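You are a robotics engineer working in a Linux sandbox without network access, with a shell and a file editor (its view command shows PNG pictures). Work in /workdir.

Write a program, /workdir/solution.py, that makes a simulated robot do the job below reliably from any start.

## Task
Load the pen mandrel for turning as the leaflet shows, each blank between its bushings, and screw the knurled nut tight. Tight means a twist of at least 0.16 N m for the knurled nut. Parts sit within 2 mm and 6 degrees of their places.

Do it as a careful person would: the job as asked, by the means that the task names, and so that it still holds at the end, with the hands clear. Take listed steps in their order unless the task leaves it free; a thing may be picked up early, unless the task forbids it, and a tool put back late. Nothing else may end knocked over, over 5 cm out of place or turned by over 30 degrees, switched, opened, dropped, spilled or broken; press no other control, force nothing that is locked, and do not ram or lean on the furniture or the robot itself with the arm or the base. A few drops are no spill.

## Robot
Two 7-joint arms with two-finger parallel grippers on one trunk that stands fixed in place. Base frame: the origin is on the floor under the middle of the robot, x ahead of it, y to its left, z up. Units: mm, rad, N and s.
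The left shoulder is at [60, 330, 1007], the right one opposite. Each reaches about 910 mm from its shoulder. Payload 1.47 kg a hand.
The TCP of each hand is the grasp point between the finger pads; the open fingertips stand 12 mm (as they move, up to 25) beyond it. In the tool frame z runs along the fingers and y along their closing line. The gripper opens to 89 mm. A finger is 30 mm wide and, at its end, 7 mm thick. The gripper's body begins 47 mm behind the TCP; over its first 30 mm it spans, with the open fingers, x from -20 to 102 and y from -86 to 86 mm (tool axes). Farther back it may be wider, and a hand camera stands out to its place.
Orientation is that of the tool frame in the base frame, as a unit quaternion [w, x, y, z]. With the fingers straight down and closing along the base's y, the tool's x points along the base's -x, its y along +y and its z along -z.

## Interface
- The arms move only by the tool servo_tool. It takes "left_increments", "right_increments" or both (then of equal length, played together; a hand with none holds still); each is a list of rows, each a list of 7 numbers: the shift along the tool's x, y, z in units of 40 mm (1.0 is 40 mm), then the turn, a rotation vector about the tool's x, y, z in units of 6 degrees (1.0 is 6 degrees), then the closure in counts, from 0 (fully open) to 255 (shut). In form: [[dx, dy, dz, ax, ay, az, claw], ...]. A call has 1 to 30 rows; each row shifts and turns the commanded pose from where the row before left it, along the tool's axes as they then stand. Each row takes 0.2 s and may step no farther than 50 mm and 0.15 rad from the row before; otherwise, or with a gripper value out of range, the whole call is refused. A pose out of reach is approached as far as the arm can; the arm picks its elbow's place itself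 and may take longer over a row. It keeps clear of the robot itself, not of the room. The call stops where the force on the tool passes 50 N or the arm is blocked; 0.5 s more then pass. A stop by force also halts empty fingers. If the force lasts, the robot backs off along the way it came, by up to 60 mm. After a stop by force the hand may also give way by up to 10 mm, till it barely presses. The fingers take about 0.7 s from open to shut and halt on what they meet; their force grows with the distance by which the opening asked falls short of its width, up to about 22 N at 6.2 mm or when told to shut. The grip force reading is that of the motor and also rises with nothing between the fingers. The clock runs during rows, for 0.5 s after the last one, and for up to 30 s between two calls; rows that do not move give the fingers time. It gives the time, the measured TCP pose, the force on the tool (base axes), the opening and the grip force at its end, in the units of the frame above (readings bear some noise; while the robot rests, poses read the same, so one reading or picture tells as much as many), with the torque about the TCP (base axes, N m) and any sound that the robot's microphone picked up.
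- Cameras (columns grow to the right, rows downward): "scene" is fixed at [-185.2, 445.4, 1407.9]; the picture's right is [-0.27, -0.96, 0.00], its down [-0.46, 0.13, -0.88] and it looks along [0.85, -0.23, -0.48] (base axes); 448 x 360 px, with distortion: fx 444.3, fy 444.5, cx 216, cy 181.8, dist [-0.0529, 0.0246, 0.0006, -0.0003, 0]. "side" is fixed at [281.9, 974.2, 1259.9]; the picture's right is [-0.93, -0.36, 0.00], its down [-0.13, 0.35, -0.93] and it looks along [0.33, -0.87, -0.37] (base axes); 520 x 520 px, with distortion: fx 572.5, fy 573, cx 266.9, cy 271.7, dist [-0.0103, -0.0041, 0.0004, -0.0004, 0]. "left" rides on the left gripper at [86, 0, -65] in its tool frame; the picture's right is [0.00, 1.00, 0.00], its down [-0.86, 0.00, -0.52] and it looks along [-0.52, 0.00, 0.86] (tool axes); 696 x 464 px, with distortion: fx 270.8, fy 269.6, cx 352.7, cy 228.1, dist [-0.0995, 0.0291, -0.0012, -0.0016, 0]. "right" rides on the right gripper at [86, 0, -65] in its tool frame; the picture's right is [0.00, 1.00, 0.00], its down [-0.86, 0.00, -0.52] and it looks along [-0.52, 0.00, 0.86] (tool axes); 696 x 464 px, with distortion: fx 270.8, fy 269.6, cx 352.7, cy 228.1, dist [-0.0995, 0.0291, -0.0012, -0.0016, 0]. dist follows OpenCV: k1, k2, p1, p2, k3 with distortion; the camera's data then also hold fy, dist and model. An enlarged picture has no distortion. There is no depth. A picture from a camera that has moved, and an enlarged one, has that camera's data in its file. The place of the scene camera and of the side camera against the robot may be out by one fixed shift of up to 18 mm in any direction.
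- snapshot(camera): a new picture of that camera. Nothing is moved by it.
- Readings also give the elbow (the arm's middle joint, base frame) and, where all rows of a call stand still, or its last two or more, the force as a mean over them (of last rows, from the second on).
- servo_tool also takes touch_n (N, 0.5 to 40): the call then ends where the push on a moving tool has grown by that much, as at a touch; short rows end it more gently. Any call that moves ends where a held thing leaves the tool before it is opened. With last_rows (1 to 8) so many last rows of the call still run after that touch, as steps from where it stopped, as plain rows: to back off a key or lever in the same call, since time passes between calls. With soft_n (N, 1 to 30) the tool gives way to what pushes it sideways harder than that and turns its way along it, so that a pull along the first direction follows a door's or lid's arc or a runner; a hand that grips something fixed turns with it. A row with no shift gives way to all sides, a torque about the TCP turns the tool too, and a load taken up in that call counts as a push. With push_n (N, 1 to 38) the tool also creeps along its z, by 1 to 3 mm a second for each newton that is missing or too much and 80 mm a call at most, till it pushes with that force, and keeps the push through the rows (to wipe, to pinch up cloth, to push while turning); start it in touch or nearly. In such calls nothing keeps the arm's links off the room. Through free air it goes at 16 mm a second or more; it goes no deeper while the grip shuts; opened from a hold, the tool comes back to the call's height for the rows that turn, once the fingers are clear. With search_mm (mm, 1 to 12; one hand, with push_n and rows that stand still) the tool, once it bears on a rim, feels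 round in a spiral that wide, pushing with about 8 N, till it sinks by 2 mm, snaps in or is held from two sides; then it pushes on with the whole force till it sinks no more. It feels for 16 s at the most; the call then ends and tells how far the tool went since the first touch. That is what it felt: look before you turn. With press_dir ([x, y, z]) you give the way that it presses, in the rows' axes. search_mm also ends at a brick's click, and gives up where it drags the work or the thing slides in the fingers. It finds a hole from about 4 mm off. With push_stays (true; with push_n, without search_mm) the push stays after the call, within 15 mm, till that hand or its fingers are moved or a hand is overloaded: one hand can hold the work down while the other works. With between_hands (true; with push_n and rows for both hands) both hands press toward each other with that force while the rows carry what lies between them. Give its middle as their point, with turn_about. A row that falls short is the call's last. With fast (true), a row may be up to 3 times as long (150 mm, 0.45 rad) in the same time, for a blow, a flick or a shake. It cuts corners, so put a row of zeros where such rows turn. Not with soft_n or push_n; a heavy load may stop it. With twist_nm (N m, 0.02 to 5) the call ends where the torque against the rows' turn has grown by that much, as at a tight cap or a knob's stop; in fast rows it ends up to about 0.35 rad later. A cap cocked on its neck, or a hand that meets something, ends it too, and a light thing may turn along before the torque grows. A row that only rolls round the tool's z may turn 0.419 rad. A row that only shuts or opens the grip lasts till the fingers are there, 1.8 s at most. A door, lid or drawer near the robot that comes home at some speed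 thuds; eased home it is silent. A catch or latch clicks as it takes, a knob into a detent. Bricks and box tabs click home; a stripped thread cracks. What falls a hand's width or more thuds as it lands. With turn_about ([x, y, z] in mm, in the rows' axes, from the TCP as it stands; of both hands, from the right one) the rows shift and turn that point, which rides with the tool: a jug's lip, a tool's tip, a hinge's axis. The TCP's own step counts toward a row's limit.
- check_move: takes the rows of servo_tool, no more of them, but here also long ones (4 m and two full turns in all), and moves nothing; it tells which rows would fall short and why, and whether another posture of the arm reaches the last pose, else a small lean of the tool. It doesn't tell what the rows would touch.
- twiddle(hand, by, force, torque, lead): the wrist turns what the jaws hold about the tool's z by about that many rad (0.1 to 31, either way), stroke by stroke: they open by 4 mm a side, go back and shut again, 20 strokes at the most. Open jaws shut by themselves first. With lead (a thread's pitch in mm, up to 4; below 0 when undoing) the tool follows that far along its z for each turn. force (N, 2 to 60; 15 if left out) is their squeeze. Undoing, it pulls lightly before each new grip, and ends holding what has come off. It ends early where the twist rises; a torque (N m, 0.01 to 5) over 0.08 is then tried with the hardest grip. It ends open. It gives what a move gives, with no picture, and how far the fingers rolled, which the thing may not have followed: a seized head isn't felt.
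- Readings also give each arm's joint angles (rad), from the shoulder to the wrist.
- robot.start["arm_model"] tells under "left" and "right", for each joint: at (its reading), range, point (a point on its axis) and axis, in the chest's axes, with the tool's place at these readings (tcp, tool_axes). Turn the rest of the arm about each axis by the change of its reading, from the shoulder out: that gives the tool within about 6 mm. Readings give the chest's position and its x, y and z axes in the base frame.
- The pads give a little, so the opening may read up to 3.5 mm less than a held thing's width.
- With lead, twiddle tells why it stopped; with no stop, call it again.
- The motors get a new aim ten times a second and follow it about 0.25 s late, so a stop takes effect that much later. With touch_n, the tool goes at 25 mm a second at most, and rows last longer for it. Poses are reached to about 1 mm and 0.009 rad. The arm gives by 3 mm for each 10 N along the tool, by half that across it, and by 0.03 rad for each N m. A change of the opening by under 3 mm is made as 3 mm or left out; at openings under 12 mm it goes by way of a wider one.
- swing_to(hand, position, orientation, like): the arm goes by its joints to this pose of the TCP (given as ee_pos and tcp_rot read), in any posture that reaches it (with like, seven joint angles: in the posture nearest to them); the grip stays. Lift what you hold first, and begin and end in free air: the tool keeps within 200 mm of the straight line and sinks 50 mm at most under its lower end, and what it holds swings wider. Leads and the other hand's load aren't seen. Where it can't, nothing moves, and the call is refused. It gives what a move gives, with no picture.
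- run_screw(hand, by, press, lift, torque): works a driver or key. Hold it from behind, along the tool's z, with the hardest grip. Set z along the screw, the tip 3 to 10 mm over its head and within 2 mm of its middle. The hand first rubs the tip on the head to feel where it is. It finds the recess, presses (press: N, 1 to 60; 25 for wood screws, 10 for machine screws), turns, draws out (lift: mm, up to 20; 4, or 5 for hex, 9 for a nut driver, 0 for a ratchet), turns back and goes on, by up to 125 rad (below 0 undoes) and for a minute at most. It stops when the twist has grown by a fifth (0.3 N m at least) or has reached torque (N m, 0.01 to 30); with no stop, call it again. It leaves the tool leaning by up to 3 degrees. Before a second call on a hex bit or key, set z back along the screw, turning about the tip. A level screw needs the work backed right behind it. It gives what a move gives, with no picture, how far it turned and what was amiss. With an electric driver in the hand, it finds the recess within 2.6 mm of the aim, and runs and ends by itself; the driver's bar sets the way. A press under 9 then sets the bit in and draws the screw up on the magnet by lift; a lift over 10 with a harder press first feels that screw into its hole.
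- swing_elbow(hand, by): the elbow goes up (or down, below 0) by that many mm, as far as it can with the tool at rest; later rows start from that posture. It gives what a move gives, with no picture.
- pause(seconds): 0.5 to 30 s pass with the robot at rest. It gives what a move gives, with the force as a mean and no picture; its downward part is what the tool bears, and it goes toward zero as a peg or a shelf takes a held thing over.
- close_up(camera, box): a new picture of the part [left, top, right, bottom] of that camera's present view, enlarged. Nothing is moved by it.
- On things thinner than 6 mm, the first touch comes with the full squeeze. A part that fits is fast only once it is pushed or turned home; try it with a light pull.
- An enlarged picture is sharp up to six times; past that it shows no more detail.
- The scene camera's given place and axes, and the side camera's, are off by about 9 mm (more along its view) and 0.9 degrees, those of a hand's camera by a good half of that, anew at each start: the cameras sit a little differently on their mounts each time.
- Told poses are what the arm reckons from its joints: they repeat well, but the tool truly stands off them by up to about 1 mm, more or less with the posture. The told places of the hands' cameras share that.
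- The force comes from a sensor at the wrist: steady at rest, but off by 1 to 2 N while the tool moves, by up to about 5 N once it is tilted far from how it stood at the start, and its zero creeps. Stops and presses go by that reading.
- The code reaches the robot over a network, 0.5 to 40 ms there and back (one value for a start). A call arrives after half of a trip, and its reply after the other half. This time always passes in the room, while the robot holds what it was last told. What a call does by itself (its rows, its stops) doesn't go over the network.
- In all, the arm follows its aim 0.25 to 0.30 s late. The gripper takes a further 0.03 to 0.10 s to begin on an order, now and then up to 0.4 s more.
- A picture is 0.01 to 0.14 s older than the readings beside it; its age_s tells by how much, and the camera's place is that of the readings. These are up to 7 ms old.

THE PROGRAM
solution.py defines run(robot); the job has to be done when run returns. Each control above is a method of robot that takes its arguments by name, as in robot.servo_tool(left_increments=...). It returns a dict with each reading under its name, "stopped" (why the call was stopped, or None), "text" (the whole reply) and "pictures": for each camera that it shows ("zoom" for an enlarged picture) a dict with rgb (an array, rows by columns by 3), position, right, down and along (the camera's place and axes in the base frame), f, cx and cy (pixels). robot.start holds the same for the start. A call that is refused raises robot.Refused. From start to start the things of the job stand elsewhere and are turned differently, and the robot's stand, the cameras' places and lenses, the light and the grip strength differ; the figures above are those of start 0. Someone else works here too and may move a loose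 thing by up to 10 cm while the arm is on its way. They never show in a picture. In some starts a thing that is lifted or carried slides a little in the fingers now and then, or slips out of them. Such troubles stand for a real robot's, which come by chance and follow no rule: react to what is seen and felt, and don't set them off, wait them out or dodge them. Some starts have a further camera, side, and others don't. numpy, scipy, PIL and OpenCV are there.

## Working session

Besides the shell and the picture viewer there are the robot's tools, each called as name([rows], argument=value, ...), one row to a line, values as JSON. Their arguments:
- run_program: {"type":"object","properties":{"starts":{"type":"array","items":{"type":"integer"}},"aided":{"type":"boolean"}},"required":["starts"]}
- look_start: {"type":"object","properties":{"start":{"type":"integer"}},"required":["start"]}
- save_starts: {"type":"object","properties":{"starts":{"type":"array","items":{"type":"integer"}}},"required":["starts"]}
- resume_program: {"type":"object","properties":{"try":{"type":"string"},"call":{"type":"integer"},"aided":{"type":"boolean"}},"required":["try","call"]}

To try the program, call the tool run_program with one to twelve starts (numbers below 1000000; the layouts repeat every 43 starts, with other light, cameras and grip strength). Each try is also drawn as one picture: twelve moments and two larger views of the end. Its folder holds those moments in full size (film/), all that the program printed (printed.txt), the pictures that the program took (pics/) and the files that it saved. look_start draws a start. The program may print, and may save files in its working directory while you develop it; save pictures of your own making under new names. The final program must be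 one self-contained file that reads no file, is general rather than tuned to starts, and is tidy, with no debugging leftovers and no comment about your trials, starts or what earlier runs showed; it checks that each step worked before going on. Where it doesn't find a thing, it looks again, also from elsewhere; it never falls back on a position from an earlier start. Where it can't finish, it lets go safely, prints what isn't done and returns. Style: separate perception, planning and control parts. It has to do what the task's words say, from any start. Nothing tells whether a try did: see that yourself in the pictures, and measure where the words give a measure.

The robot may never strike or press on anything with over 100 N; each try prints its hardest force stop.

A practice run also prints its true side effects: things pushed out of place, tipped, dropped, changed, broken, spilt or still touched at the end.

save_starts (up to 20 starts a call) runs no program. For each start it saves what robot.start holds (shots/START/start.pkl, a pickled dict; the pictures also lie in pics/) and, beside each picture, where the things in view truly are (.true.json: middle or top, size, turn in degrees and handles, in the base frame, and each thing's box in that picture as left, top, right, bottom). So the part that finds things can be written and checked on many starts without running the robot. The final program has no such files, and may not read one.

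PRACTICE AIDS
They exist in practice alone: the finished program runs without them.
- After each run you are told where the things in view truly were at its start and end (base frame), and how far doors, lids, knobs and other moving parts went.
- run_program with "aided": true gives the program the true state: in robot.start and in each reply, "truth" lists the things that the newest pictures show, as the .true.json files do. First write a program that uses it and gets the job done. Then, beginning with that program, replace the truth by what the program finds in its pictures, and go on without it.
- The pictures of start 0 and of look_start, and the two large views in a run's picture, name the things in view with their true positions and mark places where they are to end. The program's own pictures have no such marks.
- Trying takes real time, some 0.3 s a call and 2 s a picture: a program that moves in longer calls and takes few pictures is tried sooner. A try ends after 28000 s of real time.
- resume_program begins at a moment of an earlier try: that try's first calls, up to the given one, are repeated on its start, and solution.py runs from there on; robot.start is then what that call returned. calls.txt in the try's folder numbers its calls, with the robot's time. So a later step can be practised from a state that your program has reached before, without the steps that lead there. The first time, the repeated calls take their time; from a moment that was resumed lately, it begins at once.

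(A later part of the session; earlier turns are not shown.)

```bash
cd /workdir && cat src/30_pictures.py src/32_mandrel.py src/34_bench.py
```

```text
# ======================================================================================
# Perception: pictures, and fitting models to their edges
# ======================================================================================

class Picture:
    """A picture with its camera. `mount` corrects the told camera pose; `blinds` are boxes in the way."""

    def __init__(self, shot, mount=np.zeros(6), blinds=()):
        self.shot, self.blinds = shot, blinds
        self.rgb = np.asarray(shot["rgb"])
        told = Pose(shot["position"], np.stack([shot["right"], shot["down"], shot["along"]], 1))
        self.camera = told.nudged(mount, told.R)
        self.eye = self.camera.p

    def remounted(self, mount):
        return Picture(self.shot, mount, self.blinds)

    def project(self, points):
        local = self.camera.to_local(points)
        depth = np.maximum(local[..., 2], 1e-3)
        x, y = local[..., 0] / depth, local[..., 1] / depth
        if "dist" in self.shot:
            k1, k2, p1, p2, k3 = self.shot["dist"]
            rr = np.minimum(x * x + y * y, 9.0)
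            gain = 1 + rr * (k1 + rr * (k2 + rr * k3))
            x, y = (x * gain + 2 * p1 * x * y + p2 * (rr + 2 * x * x),
                    y * gain + 2 * p2 * x * y + p1 * (rr + 2 * y * y))
        f = self.shot["f"]
        return np.stack([self.shot["cx"] + f * x, self.shot["cy"] + self.shot.get("fy", f) * y], -1)

    def scale(self, point):
        """Pixels to the millimetre at that point."""
        return self.shot["f"] / max(self.camera.to_local(point)[2], 1.0)

    def frames(self, points, border=3):
        local, pixel = self.camera.to_local(points), self.project(points)
        size = np.array(self.rgb.shape[1::-1])
        ahead = local[..., 2] > 0.5 * np.linalg.norm(local, axis=-1)
        return ahead & ((pixel > border) & (pixel < size - 1 - border)).all(-1)

    def shows(self, points, border=3):
        seen = self.frames(points, border)
        for box in self.blinds:
            seen[seen] = ~box.hides(points[seen], self.eye)
        return seen

    @staticmethod
    def sample(image, pixels):
        flat = pixels.reshape(-1, 2).astype(np.float32)
        padded = np.pad(flat, ((0, -len(flat) % 1024), (0, 0))).reshape(-1, 1024, 2)
        values = cv2.remap(image, padded, None, cv2.INTER_LINEAR, borderMode=cv2.BORDER_REPLICATE)
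        return values.reshape(-1, *image.shape[2:])[:len(flat)].reshape(*pixels.shape[:-1], *image.shape[2:])

    @cached_property
    def smooth(self):
        return cv2.GaussianBlur(self.rgb.astype(np.float32), (0, 0), 0.9)

    def colours(self, points):
        return self.sample(self.smooth, self.project(points))

    def tones(self, points):
        """Lightness, warmth and yellowness at the points."""
        red, green, blue = np.moveaxis(np.log(self.colours(points) + 8), -1, 0)
        return np.stack([(red + green + blue) / 3, (red - blue) / 2, 2 * green - red - blue], -1)

    @cached_property
    def slopes(self):
        """The colour gradient's tensor (xx, xy, yy), on a scale that lifts dark edges."""
        tone = 100 * np.log(self.smooth + 25)
        grey = tone.mean(2, keepdims=True)
        tone = grey + 1.5 * (tone - grey)
        gx, gy = (cv2.Sobel(tone, cv2.CV_32F, dx, 1 - dx, scale=0.125) for dx in (1, 0))
        return np.stack([(gx * gx).mean(2), (gx * gy).mean(2), (gy * gy).mean(2)], -1)

    @cached_property
    def ridges(self):
        """The pixels on the crests of edges, and for each its normal and a weight."""
        xx, xy, yy = np.moveaxis(self.slopes, -1, 0)
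        strength, angle = np.sqrt(xx + yy), 0.5 * np.arctan2(2 * xy, xx - yy)
        pixels = np.argwhere(strength > 2.0)[:, ::-1]
        here, across = (image[pixels[:, 1], pixels[:, 0]] for image in (strength, angle))
        across = np.stack([np.cos(across), np.sin(across)], 1)
        crest = (here >= self.sample(strength, pixels + across)) & (here >= self.sample(strength, pixels - across))
        return pixels[crest].astype(float), across[crest], np.minimum(here[crest] - 2.0, 6.0)

    def edge_strength(self, pixels, normals):
        """How much more the colour changes across an edge with these normals than along it."""
        xx, xy, yy = np.moveaxis(self.sample(self.slopes, pixels), -1, 0)
        nx, ny = normals[..., 0], normals[..., 1]
        across = np.maximum(xx * nx * nx + 2 * xy * nx * ny + yy * ny * ny, 0)
        return np.maximum(np.sqrt(across) - 1.5 * np.sqrt(np.maximum(xx + yy - across, 0)), 0)

    def outline(self, model, pose, step):
        """The model's visible edge points, in its own frame, and their normals in the picture."""
        local, tangents = model.edges(pose.to_local(self.eye), step)
        points = pose.to_world(local)
        along = self.project(points + 0.2 * tangents @ pose.R.T) - self.project(points)
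        size = np.linalg.norm(along, axis=1)
        keep = self.shows(points) & (size > 0.06 * self.scale(pose.p))
        along = along[keep] / size[keep, None]
        return local[keep], np.stack([-along[:, 1], along[:, 0]], 1)


def evidence(strength):
    return strength / (strength + 1.5)


def edge_scores(model, pose, pictures, shifts=np.zeros((1, 3)), step=1.5):
    """For each shift of the pose, the share (0..1) of the model's edges that the pictures bear out."""
    total, count = np.zeros(len(shifts)), 0
    for picture in pictures:
        local, normals = picture.outline(model, pose, step)
        if len(local):
            pixels = picture.project(pose.to_world(local) + shifts[:, None])
            total += evidence(picture.edge_strength(pixels, normals)).sum(1)
            count += len(local)
    return total / max(count, 20)


def search(model, poses, pictures, shifts, step=1.5):
    """The best of the poses, each tried at all shifts, and its score."""
    best = (-1.0, None)
    for pose in poses:
        scores = edge_scores(model, pose, pictures, shifts, step)
        if scores.max() > best[0]:
            best = (scores.max(), pose.shifted(shifts[scores.argmax()]))
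    return best[1], best[0]


def nearest_edges(picture, pixels, normals, reach):
    """Offsets along the normals to the best edge within `reach` pixels, and how sure each is."""
    offsets = np.linspace(-reach, reach, 2 * int(np.ceil(1.5 * reach)) + 1)
    strength = picture.edge_strength(pixels[:, None] + offsets[:, None] * normals[:, None], normals[:, None])
    before, here, after = strength[:, :-2], strength[:, 1:-1], strength[:, 2:]
    merit = np.where((here >= before) & (here > after), evidence(here), 0) * np.exp(-0.7 * (offsets[1:-1] / reach) ** 2)
    rows, best = np.arange(len(pixels)), merit.argmax(1)
    a, b, c = before[rows, best], here[rows, best], after[rows, best]
    fine = np.clip(0.5 * (a - c) / np.minimum(a - 2 * b + c, -1e-6), -0.5, 0.5)
    return offsets[best + 1] + fine * (offsets[1] - offsets[0]), merit[rows, best]


def refine(model, start, pictures, freedom, axes=np.eye(3), reaches=(1.5, 1.0, 0.6, 0.4), step=0.7):
    """Pull the model onto the pictures' edges. `freedom` gives the likely size of its three
    shifts and three turns in `axes`; `reaches` are the distances (mm) searched round by round."""
    freedom = np.maximum(np.asarray(freedom, float), 1e-6)
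    change, probe = np.zeros(6), np.array([0.05] * 3 + [5e-4] * 3)
    for reach in reaches:
        pose, slopes, gaps, weights = start.nudged(change, axes), [], [], []
        probed = [start.nudged(change + d, axes) for d in np.diag(probe)]
        for picture in pictures:
            local, normals = picture.outline(model, pose, step)
            if len(local) < 5:
                continue
            scale, pixels = picture.scale(pose.p), picture.project(pose.to_world(local))
            offsets, sureness = nearest_edges(picture, pixels, normals, max(2.0, reach * scale))
            moves = np.stack([picture.project(other.to_world(local)) - pixels for other in probed], -1)
            slopes.append((moves * normals[..., None]).sum(1) / probe / scale)
            gaps.append(offsets / scale)
            weights.append(sureness ** 2 / (0.15 ** 2 + (1.0 / scale) ** 2))
        if not gaps:
            break
        slopes, gaps, weights = np.concatenate(slopes) * freedom, np.concatenate(gaps), np.concatenate(weights)
        update = np.zeros(6)
        for softness in (1.0, 0.5, 0.3, 0.3, 0.3):
            w = weights / (1 + ((gaps - slopes @ update) / (softness * reach)) ** 2) ** 2
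            update = np.linalg.solve(slopes.T @ (w[:, None] * slopes) + np.eye(6), slopes.T @ (w * gaps) - change / freedom)
        change = change + update * freedom
    return start.nudged(change, axes)


def warmth(rgb):
    """Positive for wood and brass, near zero for grey, negative for the blue bench."""
    return (rgb[..., 0] - rgb[..., 2]) / (rgb[..., 0] + rgb[..., 2] + 16)


class Plan:
    """A raster on a level plane: rows run along the frame's x, columns along its y."""

    def __init__(self, frame, half_x, half_y, step):
        xs, ys = span(half_x, step), span(half_y, step)
        self.frame, self.step = frame, step
        self.local = grid(xs, ys, [0]).reshape(len(xs), len(ys), 3)
        self.points = frame.to_world(self.local)

    def view(self, picture, lift=0.0):
        """The picture's colours on the raster, and where it has any."""
        points = self.points + lift * UP
        return picture.colours(points), picture.frames(points)


def convolved(image, kernel):
    return cv2.filter2D(image.astype(np.float32), -1, (kernel / kernel.sum()).astype(np.float32), borderType=cv2.BORDER_CONSTANT)


def kernel_axes(half, step, yaw):
    """Coordinates of a kernel's cells along and across a direction."""
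    x, y = np.meshgrid(span(half, step), span(half, step), indexing="ij")
    return x * np.cos(yaw) + y * np.sin(yaw), y * np.cos(yaw) - x * np.sin(yaw)


# ======================================================================================
# Perception: the mandrel, and the hand camera's true mounting
# ======================================================================================

def spot_mandrel(pictures, step=4.0):
    """Rough poses of the mandrel's base, best first: an orange rectangle on blue with a dark middle."""
    plan = Plan(Pose([650, 0, BENCH_HEIGHT + Mandrel.BASE_THICKNESS]), 450, 750, step)
    yaws, (a, b) = deg(np.arange(0, 180, 7.5)), Mandrel.BASE
    votes = np.zeros((len(yaws), *plan.points.shape[:2]), np.float32)
    for picture in pictures:
        rgb, seen = plan.view(picture)
        orange = np.clip((warmth(rgb) - 0.1) / 0.2, 0, 1) * seen
        blue = np.clip(0.3 - warmth(rgb) / 0.12, 0, 1) * seen
        for vote, yaw in zip(votes, yaws):
            u, v = np.abs(kernel_axes(100, step, yaw))
            wood = convolved(orange, (u < a - 2) & (v < b - 2) & (np.hypot(u, v) > 22))
            middle = convolved(orange, np.hypot(u, v) < 12)
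            around = convolved(blue - orange, (u < a + 20) & (v < b + 20) & ((u > a + 2) | (v > b + 2)))
            vote += ndimage.gaussian_filter(wood ** 2 * np.clip(wood - middle + 0.2, 0, 0.7) * np.clip(around + 0.2, 0, 1), 4 / step)
    best, found = votes.max(0), []
    while best.max() > 0.04 and len(found) < 3:
        cell = np.unravel_index(best.argmax(), best.shape)
        found.append(yawed(plan.points[cell], yaws[votes[(slice(None), *cell)].argmax()]))
        best[np.linalg.norm(plan.points - plan.points[cell], axis=-1) < 90] = 0
    return found


def fit_mandrel(picture, guess, slack):
    """The mandrel's pose as this one picture shows it, searched within `slack` mm of the guess; None if absent."""
    turns = span(deg(slack / 2), deg(1.5))
    shifts = grid(span(slack, 1.2), span(slack, 1.2), span(slack, 8.0)) @ [EX, EY, unit(picture.eye - guess.p)]
    pose, _ = search(Mandrel, [guess.nudged(np.r_[0, 0, 0, 0, 0, turn]) for turn in turns], [picture], shifts, step=4.0)
    pose = refine(Mandrel, pose, [picture], [3, 3, 8, 0.003, 0.003, 0.02], reaches=(2.0, 1.5, 1.0, 0.7))
    tip, score = find_tip(picture, pose, 5.0)
    if score < 0.3:
        return None
    pose = refine(Mandrel, aimed_at(pose, tip), [picture], [2, 2, 2, 0.01, 0.01, 0.02], reaches=(0.8, 0.5, 0.4))
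    return pose if edge_scores(Mandrel, pose, [picture])[0] > 0.5 else None


def aimed_at(mandrel, tip):
    """The mandrel tilted about its foot until its rod points at the given tip."""
    axis = mandrel.R[:, 2]
    return Pose(mandrel.p, rotation(np.cross(axis, unit(tip - mandrel.p))) @ mandrel.R)


def find_tip(picture, mandrel, slack):
    """Where the rod's end shows, taken at its known height, and how well."""
    guess = Pose(mandrel.to_world(Mandrel.LANDMARKS[-1]))
    pose, _ = search(RodTip, [guess], [picture], grid(span(slack, 0.15), span(slack, 0.15), [0]))
    pose = refine(RodTip, pose, [picture], [0.5, 0.5, 0, 0, 0, 0], reaches=(0.3, 0.2))
    return pose.p, edge_scores(RodTip, pose, [picture])[0]


def fit_fingers(picture, fingers, tool):
    """The tool's pose as the picture shows it, and how well."""
    axes = picture.camera.R
    pose, _ = search(fingers, [tool], [picture], grid(span(6, 0.3), span(6, 0.3), span(8, 1.0)) @ axes.T)
    pose = refine(fingers, pose, [picture], [2, 2, 2, 0.002, 0.002, 0.005], axes, reaches=(0.8, 0.5, 0.3))
    return pose, edge_scores(fingers, pose, [picture])[0]


def calibrate(sightings, anchors=()):
    """The one upright mandrel and the camera mount that explain all sightings, (picture, mandrel
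    pose in it), and all anchors, (picture, known points, where they show in it)."""
    first = sightings[0][1]

    def misfit(picture, mount, points, seen):
        return (picture.remounted(mount).project(points) - picture.project(seen)).ravel() / picture.scale(seen.mean(0))

    def residuals(x):
        points = yawed(x[:3], x[3]).to_world(Mandrel.LANDMARKS)
        return np.concatenate([misfit(picture, x[4:], points, pose.to_world(Mandrel.LANDMARKS)) / 0.3 for picture, pose in sightings]
                              + [misfit(picture, x[4:], known, seen) / 0.12 for picture, known, seen in anchors]
                              + [x[4:7] / [6, 6, 20], x[7:] / 0.012])

    x = least_squares(residuals, np.r_[first.p, first.yaw, np.zeros(6)], loss="soft_l1", x_scale=[1, 1, 1, .01] + [1] * 3 + [.005] * 3).x
    return yawed(x[:3], x[3]), x[4:]


# ======================================================================================
# Perception: the fixtures on the bench
# ======================================================================================

class Survey:
    """Views of the bench from several stations; each view is a mosaic of pictures."""

    def __init__(self, views, scene):
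        self.views, self.scene = views, scene
        self.plan = Plan(scene.mandrel.at_height(scene.bench), 580, 280, 2.0)
        self.layers = {}
        for picture in sum(views, []):
            picture.blinds = [*picture.blinds, *scene.rod_blinds()]
        near = np.abs(self.plan.local[..., :2] / [280, 140]).max(-1) < 1
        tones = np.vstack([tone[seen & near] for tone, seen in self.layer(0)])
        self.bench_tone = np.median(tones[tones[:, 1] < np.median(tones[:, 1])], axis=0)

    def layer(self, lift):
        """For each view, its tones on the plan raised by `lift`, and where it has any."""
        if lift not in self.layers:
            self.layers[lift] = [self.tones(view, self.plan.points + lift * UP) for view in self.views]
        return self.layers[lift]

    @staticmethod
    def tones(view, points):
        tones, seen = np.zeros(points.shape, np.float32), np.zeros(points.shape[:2], bool)
        for picture in view:
            here = picture.shows(points)
            if here.any():
                tones[here] = picture.tones(points[here])
                seen |= here
        return tones, seen

    def cover(self, shade, lift):
        """The share of the views that show the shade at each place of the raised plan, and where any view reaches."""
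        total = sum(shade.match(tones - self.bench_tone) * seen for tones, seen in self.layer(lift))
        count = sum(seen.astype(np.float32) for _, seen in self.layer(lift))
        return total / np.maximum(count, 1), count > 0

    def highlights(self, shade, lift, size):
        """Like the share that `cover` gives, but of what differs from its surroundings that many mm across."""
        total, count = 0, 0
        for tones, seen in self.layer(lift):
            tones = tones - self.bench_tone
            coarse = np.clip(128 + tones * [50, 200, 120], 0, 255).round().astype(np.uint8)
            around = (cv2.medianBlur(coarse, int(size / self.plan.step) | 1) - 128.0) / [50, 200, 120]
            odd = np.clip(np.linalg.norm((tones - around) / [0.12, 0.04, 0.06], axis=-1) - 0.5, 0, 1)
            total, count = total + odd * (0.1 + 0.9 * shade.match(tones)) * seen, count + seen
        return total / np.maximum(count, 1)

    @cached_property
    def plate(self):
        """The left, right and front edges of the bench's blue plate, in the plan's frame."""
        blue, us, vs = self.cover(BLUE, 0)[0] > 0.5, self.plan.local[:, 0, 0], self.plan.local[0, :, 1]
        share = blue[:, np.abs(vs) < 140].mean(1)
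        if share.max() < 0.5 or blue.mean(0).max() < 0.2:
            raise Trouble("the bench could not be made out")
        return us[share > 0.1].min(), us[share > 0.25].max(), vs[blue.mean(0) > 0.15].min()

    def area(self, fixtures, overhang):
        """Where on the plan a thing can be: on the plate or within `overhang` of its left end, and not behind the leaflet."""
        (left, right, front), (u, v, _) = self.plate, np.moveaxis(self.plan.local, -1, 0)
        area = (u > left - overhang) & (u < right - 4) & (v > front)
        for leaflet in (fixture for fixture in fixtures if fixture.model is Leaflet):
            u, v, _ = leaflet.pose.coordinates(self.plan.points)
            area &= (v < -3) | (np.abs(u) > Leaflet.HALF_WIDTH + 0.8 * v)
        return area

    def bare_places(self):
        """Places with nothing but bench for some way round."""
        bare = ndimage.distance_transform_edt(self.cover(BLUE, 0)[0] > 0.3) * self.plan.step > 40
        return self.plan.points[::8, ::8][bare[::8, ::8]]

    def pictures_of(self, place):
        """From each view, the picture that has the place nearest to its middle."""
        point = place + 20 * UP

        def off_middle(picture):
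            return np.abs(picture.project(point) / picture.rgb.shape[1::-1] - 0.5).max()
        best = [min(view, key=off_middle) for view in self.views]
        return [picture for picture in best if picture.frames(point, 8)]

    def best_match(self, image, yaws, template, reach):
        """The pose on the plan at which template(u, v) -> (inside, outside) best fits the image, and how well."""
        plan, best = self.plan, (-np.inf, None)
        coarse = cv2.blur(image.astype(np.float32), (2, 2))[::2, ::2]
        for yaw in yaws:
            inside, outside = template(*kernel_axes(reach, 2 * plan.step, yaw))
            merit = convolved(coarse, inside) - convolved(coarse, outside)
            if merit.max() > best[0]:
                cell = np.unravel_index(merit.argmax(), merit.shape)
                best = (merit.max(), yawed(plan.points[::2, ::2][cell], plan.frame.yaw + yaw))
        return best[1], best[0]


def find_slab(survey, slab, area):
    """The fixture of that kind within the area of the plan; None if it is not to be seen."""
    def template(u, v):
        over = np.maximum(np.abs(u) - slab.half[0], np.abs(v) - slab.half[1])
        return over < -2, (over > 2) & (over < 16)

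    wood, seen = survey.cover(slab.shade, slab.height)
    guess, merit = survey.best_match(area * np.where(seen, wood, 0.4), deg(np.arange(0, 180, 5)), template, np.hypot(*slab.half) + 20)
    if merit < 0.25:
        return None
    guess = guess.shifted(slab.height * UP)
    pictures = [picture for view in survey.views for picture in view if picture.frames(guess.p, -150)]
    turned = [guess.nudged(np.r_[0, 0, 0, 0, 0, turn]) for turn in span(deg(7.5), deg(1.5))]
    slack = span(slab.half[0] / 4, 1.5)
    pose, _ = search(slab, turned, pictures, grid(slack, slack, [0]), step=3.0)
    return Fixture(slab, refine(slab, pose, pictures, [2, 2, 0, 0, 0, 0.03], reaches=(2.5, 1.5)))


def find_leaflet(survey):
    """By the line where the paper meets the bench."""
    def template(u, v):
        over = np.abs(u) - Leaflet.HALF_WIDTH
        return (over < 0) & (v > 2) & (v < 22), (over < 30) & (v > -22) & (v < np.where(over < 0, -2, 8))

    paper, _ = survey.cover(PAPER, 0)
    pose, merit = survey.best_match(paper * (survey.plan.local[..., 1] > -30), span(deg(44), deg(2)), template, Leaflet.HALF_WIDTH + 40)
    return Fixture(Leaflet, pose) if merit > 0.25 else None


def find_fixtures(survey):
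    """Those that can be made out; a wall is taken to stand where the bench ends on the right."""
    wall = Fixture(Wall, survey.plan.frame @ Pose(survey.plate[1] * EX))
    fixtures, taken = list(filter(None, [find_leaflet(survey), wall])), [survey.scene.base()]
    for slab, overhang in ((KIT_TRAY, np.inf), (BUSHING_BOARD, 60), (BLANK_STAND, 60)):
        vacant = np.all([box.distance(survey.plan.points + 8 * UP) > 3 for box in taken], axis=0)
        fixture = find_slab(survey, slab, vacant & survey.area(fixtures, overhang))
        if fixture:
            fixtures.append(fixture)
            taken.append(fixture.solids()[0])
    return fixtures
```

```bash
cd /workdir && cat src/36_parts.py src/38_checks.py src/40_kinematics.py
```

```text
# ======================================================================================
# Perception: the loose parts
# ======================================================================================

def posed(kind, place, floor, lean, yaw):
    """A part resting on a floor at that place, with its axis `lean` off the vertical toward `yaw`."""
    return kind.rested(place, floor, rotation(yaw * UP) @ rotation(lean * EY))


def postures(kind, leans, step):
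    """(lean, yaw) of the distinct ways in which a part may rest at those leans (degrees)."""
    found = []
    for lean in leans:
        if lean > 90 and kind.reversible:
            continue
        if lean % 180 == 0:
            yaws = np.arange(0, 90, step / 2) if kind.square else [0]
        else:
            yaws = np.arange(0, 180 if lean == 90 and kind.reversible else 360, step)
        found += [(deg(lean), deg(yaw)) for yaw in yaws]
    return found


def colour_score(kind, pose, pictures, bench_tone):
    """The share of the part's visible surface that has its shade."""
    matches = []
    for picture in pictures:
        points = pose.to_world(kind.skin(pose.to_local(picture.eye)))
        points = points[picture.shows(points)]
        if len(points):
            matches.append(kind.shade.match(picture.tones(points) - bench_tone))
    return float(np.concatenate(matches).mean()) if matches else 0.0


def outline_score(kind, pose, picture):
    """From 0 to 1: the share of the model's edges that lie right on edges in the picture, times
    the share of the picture's edges on and about the part that the model, or a gleam along it, accounts for."""
    scale = picture.scale(pose.p)
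    local, normals = picture.outline(kind, pose, min(0.5, 1 / scale))
    if len(local) < 20:
        return 0.0
    pixels, play = picture.project(pose.to_world(local)), 0.7 + 0.3 * scale
    offsets, sureness = nearest_edges(picture, pixels, normals, 3 * play)
    hits = sureness * np.exp(-0.5 * (offsets / play) ** 2)
    ridges, across, weights = picture.ridges
    hull = cv2.convexHull(pixels.astype(np.float32))[:, 0]
    near = ((ridges > hull.min(0) - 2.5 * scale) & (ridges < hull.max(0) + 2.5 * scale)).all(1)
    gaps = KDTree(pixels).query(ridges[near])[0]
    inside = np.array([cv2.pointPolygonTest(hull, ridge, False) > 0 for ridge in ridges[near].tolist()], bool)
    explained = np.exp(-0.5 * (gaps / (play + 0.4)) ** 2)
    axis = (picture.project(pose.to_world(UP)) - picture.project(pose.p)) / scale
    gleam = inside * (not kind.square) * min(1.0, np.linalg.norm(axis) ** 2) * (np.abs(across[near] @ unit(axis)) < 0.3)
    weights = weights[near] * (inside | (gaps < 2.5 * scale)) * (1 - 0.85 * gleam * (1 - explained))
    return float(hits.mean() * (weights @ explained) / max(weights.sum(), 1e-6))


def blobs(image, radius, distance):
    """How much a disc outshines the discs at that distance on both sides of it, whichever way; lines give nothing."""
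    disc = convolved(image, np.hypot(*kernel_axes(radius, 1, 0)) <= radius)
    beside = [ndimage.shift(disc, distance * heading(way)[:2], order=0) for way in deg(np.arange(0, 360, 22.5))]
    return disc - np.minimum(beside[:8], beside[8:]).max(0)


@dataclass
class Sighting:
    part: Part
    score: float


class PartFinder:
    """Finds parts in a survey: colour says where to try, and edges say what is there and how it lies."""
    SURE, LIKELY, POSSIBLE = 0.38, 0.24, 0.16
    # leans in degrees, how much a sighting of them counts, and at how many places they are tried
    POSTURES = (((0,), 1.0, 10), ((90,), 0.95, 8), ((180,), 0.85, 8), ((20, 40, 60, 75, 105, 120, 140, 160), 0.8, 3))

    def __init__(self, survey):
        self.survey, self.scene = survey, survey.scene
        self.on_bench = survey.area(self.scene.fixtures, 40)

    def places(self, kind, taken, count):
        """Where the kind's shade stands out from its surroundings, best first."""
        plan = self.survey.plan
        tops = [solid.distance(plan.points + 8 * UP) < 8 for solid in self.scene.platforms()]
        weights = {11: 1, 28: 1, 45: 1} if kind.square else {11: 1, 28: np.where(np.any(tops, axis=0), 1, 0.5)}
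        sizes = np.array([kind.radius, kind.length / 2 + kind.radius + 6]) / plan.step
        merit = self.on_bench * np.max([weight * blobs(self.survey.highlights(kind.shade, lift, 80 if kind.square else 38), *sizes)
                                        for lift, weight in weights.items()], axis=0)
        for solid in taken:
            merit *= solid.distance(np.dstack([plan.points[..., :2], np.full(merit.shape, solid.pose.p[2])])) > 3
        places = []
        while len(places) < count and merit.max() > 0.03:
            places.append(plan.points[np.unravel_index(merit.argmax(), merit.shape)])
            merit[np.linalg.norm(plan.points - places[-1], axis=-1) < kind.radius + kind.length / 4] = 0
        return places

    def appraise(self, kind, pose, pictures):
        """How well the pictures bear out the part; each of them may be a little out of line."""
        colour = colour_score(kind, pose, pictures, self.survey.bench_tone)
        outlines = [outline_score(kind, aligned(kind, pose, picture), picture) for picture in pictures]
        return float(np.mean([score for score in outlines if score] or [0.0])) * min(1.0, 0.3 + colour / 0.5)

    def could_rest(self, part, taken):
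        """Whether the part is level, or has something to lean on."""
        props = self.scene.fixed_solids()[1:] + taken
        return is_level(part.pose) or any(solid.distance(part.pose.p) < part.kind.diagonal / 2 + 3 for solid in props)

    def fit(self, kind, place, leans, pictures):
        """The best sighting of the kind near the place, among those leans."""
        fineness = 1.0 if max((picture.scale(place) for picture in pictures), default=0) < 2.5 else 0.65
        slack = span(kind.length / 4 + 3, fineness * (1.4 if kind.square else 1.0))
        step, shifts, trials = 3.5 if kind.square else 2.0, grid(slack, slack, [0]), []
        for floor in self.scene.floors(place, kind.length / 2 + 5):
            for lean, yaw in postures(kind, leans, 15 if kind.square else 22.5):
                trials.append(search(kind, [posed(kind, place, floor, lean, yaw)], pictures, shifts, step))
        sightings = [Sighting(None, 0.0)]
        for guess, _ in sorted(trials, key=lambda trial: -trial[1])[:4]:
            pose = settled(kind, guess, pictures, fineness * np.array([1.8, 1.2, 0.9]))
            if is_level(guess) or not is_level(pose, deg(9)):
                sightings.append(Sighting(Part(kind, pose), self.appraise(kind, pose, pictures)))
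        return max(sightings, key=lambda sighting: sighting.score)

    def identify(self, kind, places, pictures_of, taken, enough):
        """The best sighting at any of the places; the usual ways to rest are tried first."""
        best = Sighting(None, 0.0)
        for leans, weight, count in self.POSTURES:
            for place in places[:count]:
                sighting = self.fit(kind, place, leans, pictures_of(place))
                if sighting.part and all(solid.distance(sighting.part.pose.p) > 2 for solid in taken):
                    sighting.score *= weight if self.could_rest(sighting.part, taken) else 0.7 * weight
                    best = max(best, sighting, key=lambda other: other.score)
                if best.score > enough:
                    return best
        return best

    def find_all(self, kinds):
        """A sighting for each of the kinds that can be made out; the showiest are looked for first."""
        found = []
        for kind in sorted(kinds, key=(LONG_BLANK, NUT, BRASS_BUSHING, SHORT_BLANK, SPACER, BLACK_BUSHING, STEEL_BUSHING).index):
            taken = [other.part.solid() for other in found] + [self.scene.column()]
            sighting = self.identify(kind, self.places(kind, taken, 10), self.survey.pictures_of, taken, self.SURE)
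            if sighting.score > self.POSSIBLE:
                found.append(sighting)
        return found


def is_level(pose, tolerance=0.01):
    """Whether the part stands or lies flat."""
    return abs(wrap(np.arccos(np.clip(pose.R[2, 2], -1, 1)), np.pi / 2)) < tolerance


def toppled(R):
    """The nearest axes with which a part stands or lies flat."""
    tipping = wrap(np.arccos(np.clip(R[2, 2], -1, 1)), np.pi / 2)
    return rotation(-tipping * heading(azimuth_of(R[:, 2]) + np.pi / 2)) @ R


def aligned(kind, pose, picture):
    """The pose shifted a little across the line of sight, to where this one picture has it."""
    axes = picture.camera.R
    pose, _ = search(kind, [pose], [picture], grid(span(1.6, 0.4), span(1.6, 0.4), [0]) @ axes.T)
    return refine(kind, pose, [picture], [0.25, 0.25, 0, 0, 0, 0], axes, (0.8,), 1.0)


def settled(kind, pose, pictures, reaches):
    """The pose refined on the pictures, in the ways that a part resting like this is free."""
    rise = abs(pose.R[2, 2])
    if rise > 0.999:
        return refine(kind, pose, pictures, [2, 2, 0.7, 0, 0, 0.1 * kind.square], reaches=reaches, step=1.0)
    axes = rotation(azimuth_of(pose.R[:, 2]) * UP)
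    freedom = [2, 2, 0.7, 0, 0, 0.15] if rise < 0.001 else [2, 2, 3, 0.1 * kind.square, 0.15, 0.15]
    return refine(kind, pose, pictures, freedom, axes, reaches, step=1.0)



# ======================================================================================
# Perception: close looks at one part
# ======================================================================================

def resting(part, picture, slack):
    """The part as the picture shows it, at rest within `slack` mm of where it was thought to be."""
    kind, pose = part.kind, part.pose
    turns = span(deg(12), deg(4)) if kind.square or abs(part.axis[2]) < 0.99 else [0]
    shifts = grid(span(slack, 0.4), span(slack, 0.4), [0])
    pose, _ = search(kind, [pose.nudged(np.r_[0, 0, 0, 0, 0, turn]) for turn in turns], [picture], shifts)
    pose = settled(kind, pose, [picture], (0.9, 0.6, 0.4))
    return Sighting(Part(kind, pose), outline_score(kind, pose, picture))


def overturned(part):
    """The part with its ends swapped, filling the same room."""
    return Part(part.kind, part.pose @ FLIP)


def support(kind, pose, picture):
    """The length (mm) of the picture's edges that the part accounts for, each counted once, less
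    a share of the length of the edges that it should show."""
    scale = picture.scale(pose.p)
    local, normals = picture.outline(kind, pose, 1 / scale)
    if len(local) < 20:
        return 0.0
    pixels, play = picture.project(pose.to_world(local)), 0.7 + 0.2 * scale
    offsets, sureness = nearest_edges(picture, pixels, normals, 3 * play)
    crowds = [KDTree(points).query_ball_point(points, 1.6, return_length=True) for points in (pixels + offsets[:, None] * normals, pixels)]
    return float((sureness * np.exp(-0.5 * (offsets / play) ** 2) / crowds[0] - 0.3 / crowds[1]).sum() * 3.2 / scale)


def between_fingers(kind, expected, tool, picture):
    """The held part's pose as the picture shows it. It may have slid along the pads and turned about their
    closing line; a turn, or a slide along the line of sight, is only believed if it fits clearly better."""
    closing = tool.R[:, 1]
    across = unit(np.cross(closing, expected.p - picture.eye))
    axes = np.stack([np.cross(closing, across), closing, across], 1)

    def fitted(turn, depths, freedom):
        shifts = grid(depths, span(1.6, 0.4), span(12, 0.4)) @ axes.T
        pose, _ = search(kind, [expected.nudged(np.r_[0, 0, 0, turn * closing])], [picture], shifts)
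        pose = refine(kind, pose, [picture], [freedom, 0.7, 1.5, 0.01, 0.015, 0.01], axes, reaches=(0.9, 0.6, 0.4, 0.3))
        return support(kind, pose, picture), pose

    still, pose = fitted(0.0, [0], 0.15)
    slid, other = max((fitted(turn, span(8, 2.0), 1.0) for turn in span(deg(36), deg(2 if kind.square else 3))), key=lambda fit: fit[0])
    return expected if max(still, slid) < 8 else other if slid > 1.12 * still + 1 else pose


class Stacked:
    """A kind of part on the rod, less the edges that the rod or the part below it hides or shares."""

    def __init__(self, kind):
        self.kind = kind

    def edges(self, eye, step):
        points, tangents = self.kind.edges(eye, step)
        shown = (points[:, 2] > self.kind.level(self.kind.band[0]) + 1) & (np.hypot(points[:, 0], points[:, 1]) > 5)
        return points[shown], tangents[shown]


def on_rod(scene, picture):
    """How far over its seat the next part shows on the rod, and how well."""
    kind, seat = STACK[scene.loaded], scene.seat(scene.loaded)
    model, sideways = Stacked(kind), unit(np.cross(UP, picture.eye - seat.p))
    poses = [seat @ yawed([0, 0, 0], turn) for turn in (span(deg(44), deg(4)) if kind.square else [0])]
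    pose, score = search(model, poses, [picture], grid(span(2.4, 0.3), np.arange(-3.5, 14, 0.3)) @ [sideways, UP], step=0.7)
    return pose.p[2] - seat.p[2], score

# ======================================================================================
# Planning: the arm's reach and postures
# ======================================================================================

class Chain:
    """The kinematics of one arm."""
    WRIST_BACK, WRIST_ASIDE, WRIST_REACH = 247.0, 76.0, 645.0   # from the TCP along and across the tool; from the shoulder
    MARGIN = np.array([0.3, 0.2, 0.3, 0.22, 0.3, 0.25, 0.3])    # kept from each joint's ends
    POSTURE = np.array([0, 0, 4e-4, 0, 4e-5, 0, 0])             # how firmly each joint is drawn to zero

    def __init__(self, model, chest_position, chest_axes):
        chest = Pose(chest_position, np.array(chest_axes, float).T)
        self.points, self.axes = chest.to_world(model["point"]), np.array(model["axis"]) @ chest.R.T
        self.tool = chest @ Pose(model["tcp"], np.array(model["tool_axes"], float).T)
        self.at, self.limits = np.array(model["at"]), np.array(model["range"])
        self.shoulder = self.points[0]

    def forward(self, joints):
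        """A point on each joint's axis, the axes, and the tool's pose."""
        R, p, points, axes = np.eye(3), np.zeros(3), [], []
        for point, axis, angle in zip(self.points, self.axes, joints - self.at):
            points.append(R @ point + p)
            axes.append(R @ axis)
            R = R @ rotation(axis * angle)
            p = points[-1] - R @ point
        return np.array(points), np.array(axes), Pose(p, R) @ self.tool

    def outward(self, point):
        return azimuth_of(point - self.shoulder)

    def seed(self, pose, bend=1.0):
        """Joint angles of the elbow-up posture with that bend of the wrist, roughly right for the pose."""
        joints = np.array([0.0, 0.4, 0.0, 1.6, 0.0, bend, 0.0])
        wrist = pose.to_world([0, 0, -self.WRIST_BACK])
        joints[0] = self.outward(wrist) * np.sign(self.axes[0, 2])
        _, axes, tool = self.forward(joints)
        joints[6] = wrap(hand_azimuth(pose) - self.outward(wrist)) * -np.sign(axes[6] @ tool.R[:, 2])
        return joints

    def step(self, pose, joints, pull):
        """The least change of the joints toward the pose, each drawn to zero by `pull`, and how far off the pose they are."""
        points, axes, tool = self.forward(joints)
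        error = np.r_[(pose.p - tool.p) / 300, rotation_vector(pose.R @ tool.R.T)]
        jacobian = np.vstack([np.cross(axes, tool.p - points).T / 300, axes.T])
        step = np.linalg.solve(jacobian.T @ jacobian + np.diag(pull + 2e-4), jacobian.T @ error - pull * joints)
        return step * min(1.0, 0.4 / max(np.abs(step).max(), 1e-9)), np.linalg.norm(error)

    def solve(self, pose, joints=None):
        """Joint angles for the pose with the elbow up, clear of the joints' ends; None if there are none."""
        x, y, z = pose.to_local(self.shoulder)
        if np.hypot(np.hypot(x, y) - self.WRIST_ASIDE, z + self.WRIST_BACK) > self.WRIST_REACH:
            return None
        joints = self.seed(pose) if joints is None else joints
        for _ in range(40):
            step, error = self.step(pose, joints, self.POSTURE)
            joints = np.clip(joints + step, self.limits[:, 0] + self.MARGIN, self.limits[:, 1] - self.MARGIN)
            if np.abs(step).max() < 2e-3:
                break
        return joints if error < 0.006 else None

    def track(self, poses, joints):
        """The joint angles at poses that lie close together, as the servo would find them: by the least
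        motion from these. None if the arm falls short or a joint comes near its end."""
        path = []
        for pose in poses:
            for _ in range(6):
                step, error = self.step(pose, joints, np.zeros(7))
                joints = joints + step
                if error < 0.01:
                    break
            if error > 0.01 or (np.abs(joints[:, None] - self.limits).min(1) < self.MARGIN / 2).any() or joints[3] < self.MARGIN[3]:
                return None
            path.append(joints)

    def solutions(self, pose):
        """Joint angles for the pose with the wrist bent one way and the other; those with the least rolled forearm first."""
        found = (self.solve(pose, self.seed(pose, bend)) for bend in (1.0, -1.0))
        return sorted((joints for joints in found if joints is not None), key=lambda joints: abs(joints[4]))


def hand_azimuth(pose):
    return azimuth_of(np.cross(UP, pose.R[:, 1]))


def viewpoint(target, distance, azimuth, tilt, slant=0.0):
    """A tool pose whose camera is at that distance from the target, looking `slant` off straight down toward the azimuth."""
    R = facing(azimuth, tilt)
    eye = target - distance * (np.sin(slant) * heading(azimuth) - np.cos(slant) * UP)
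    return Pose(eye - R @ CAMERA_IN_TOOL.p, R)
```

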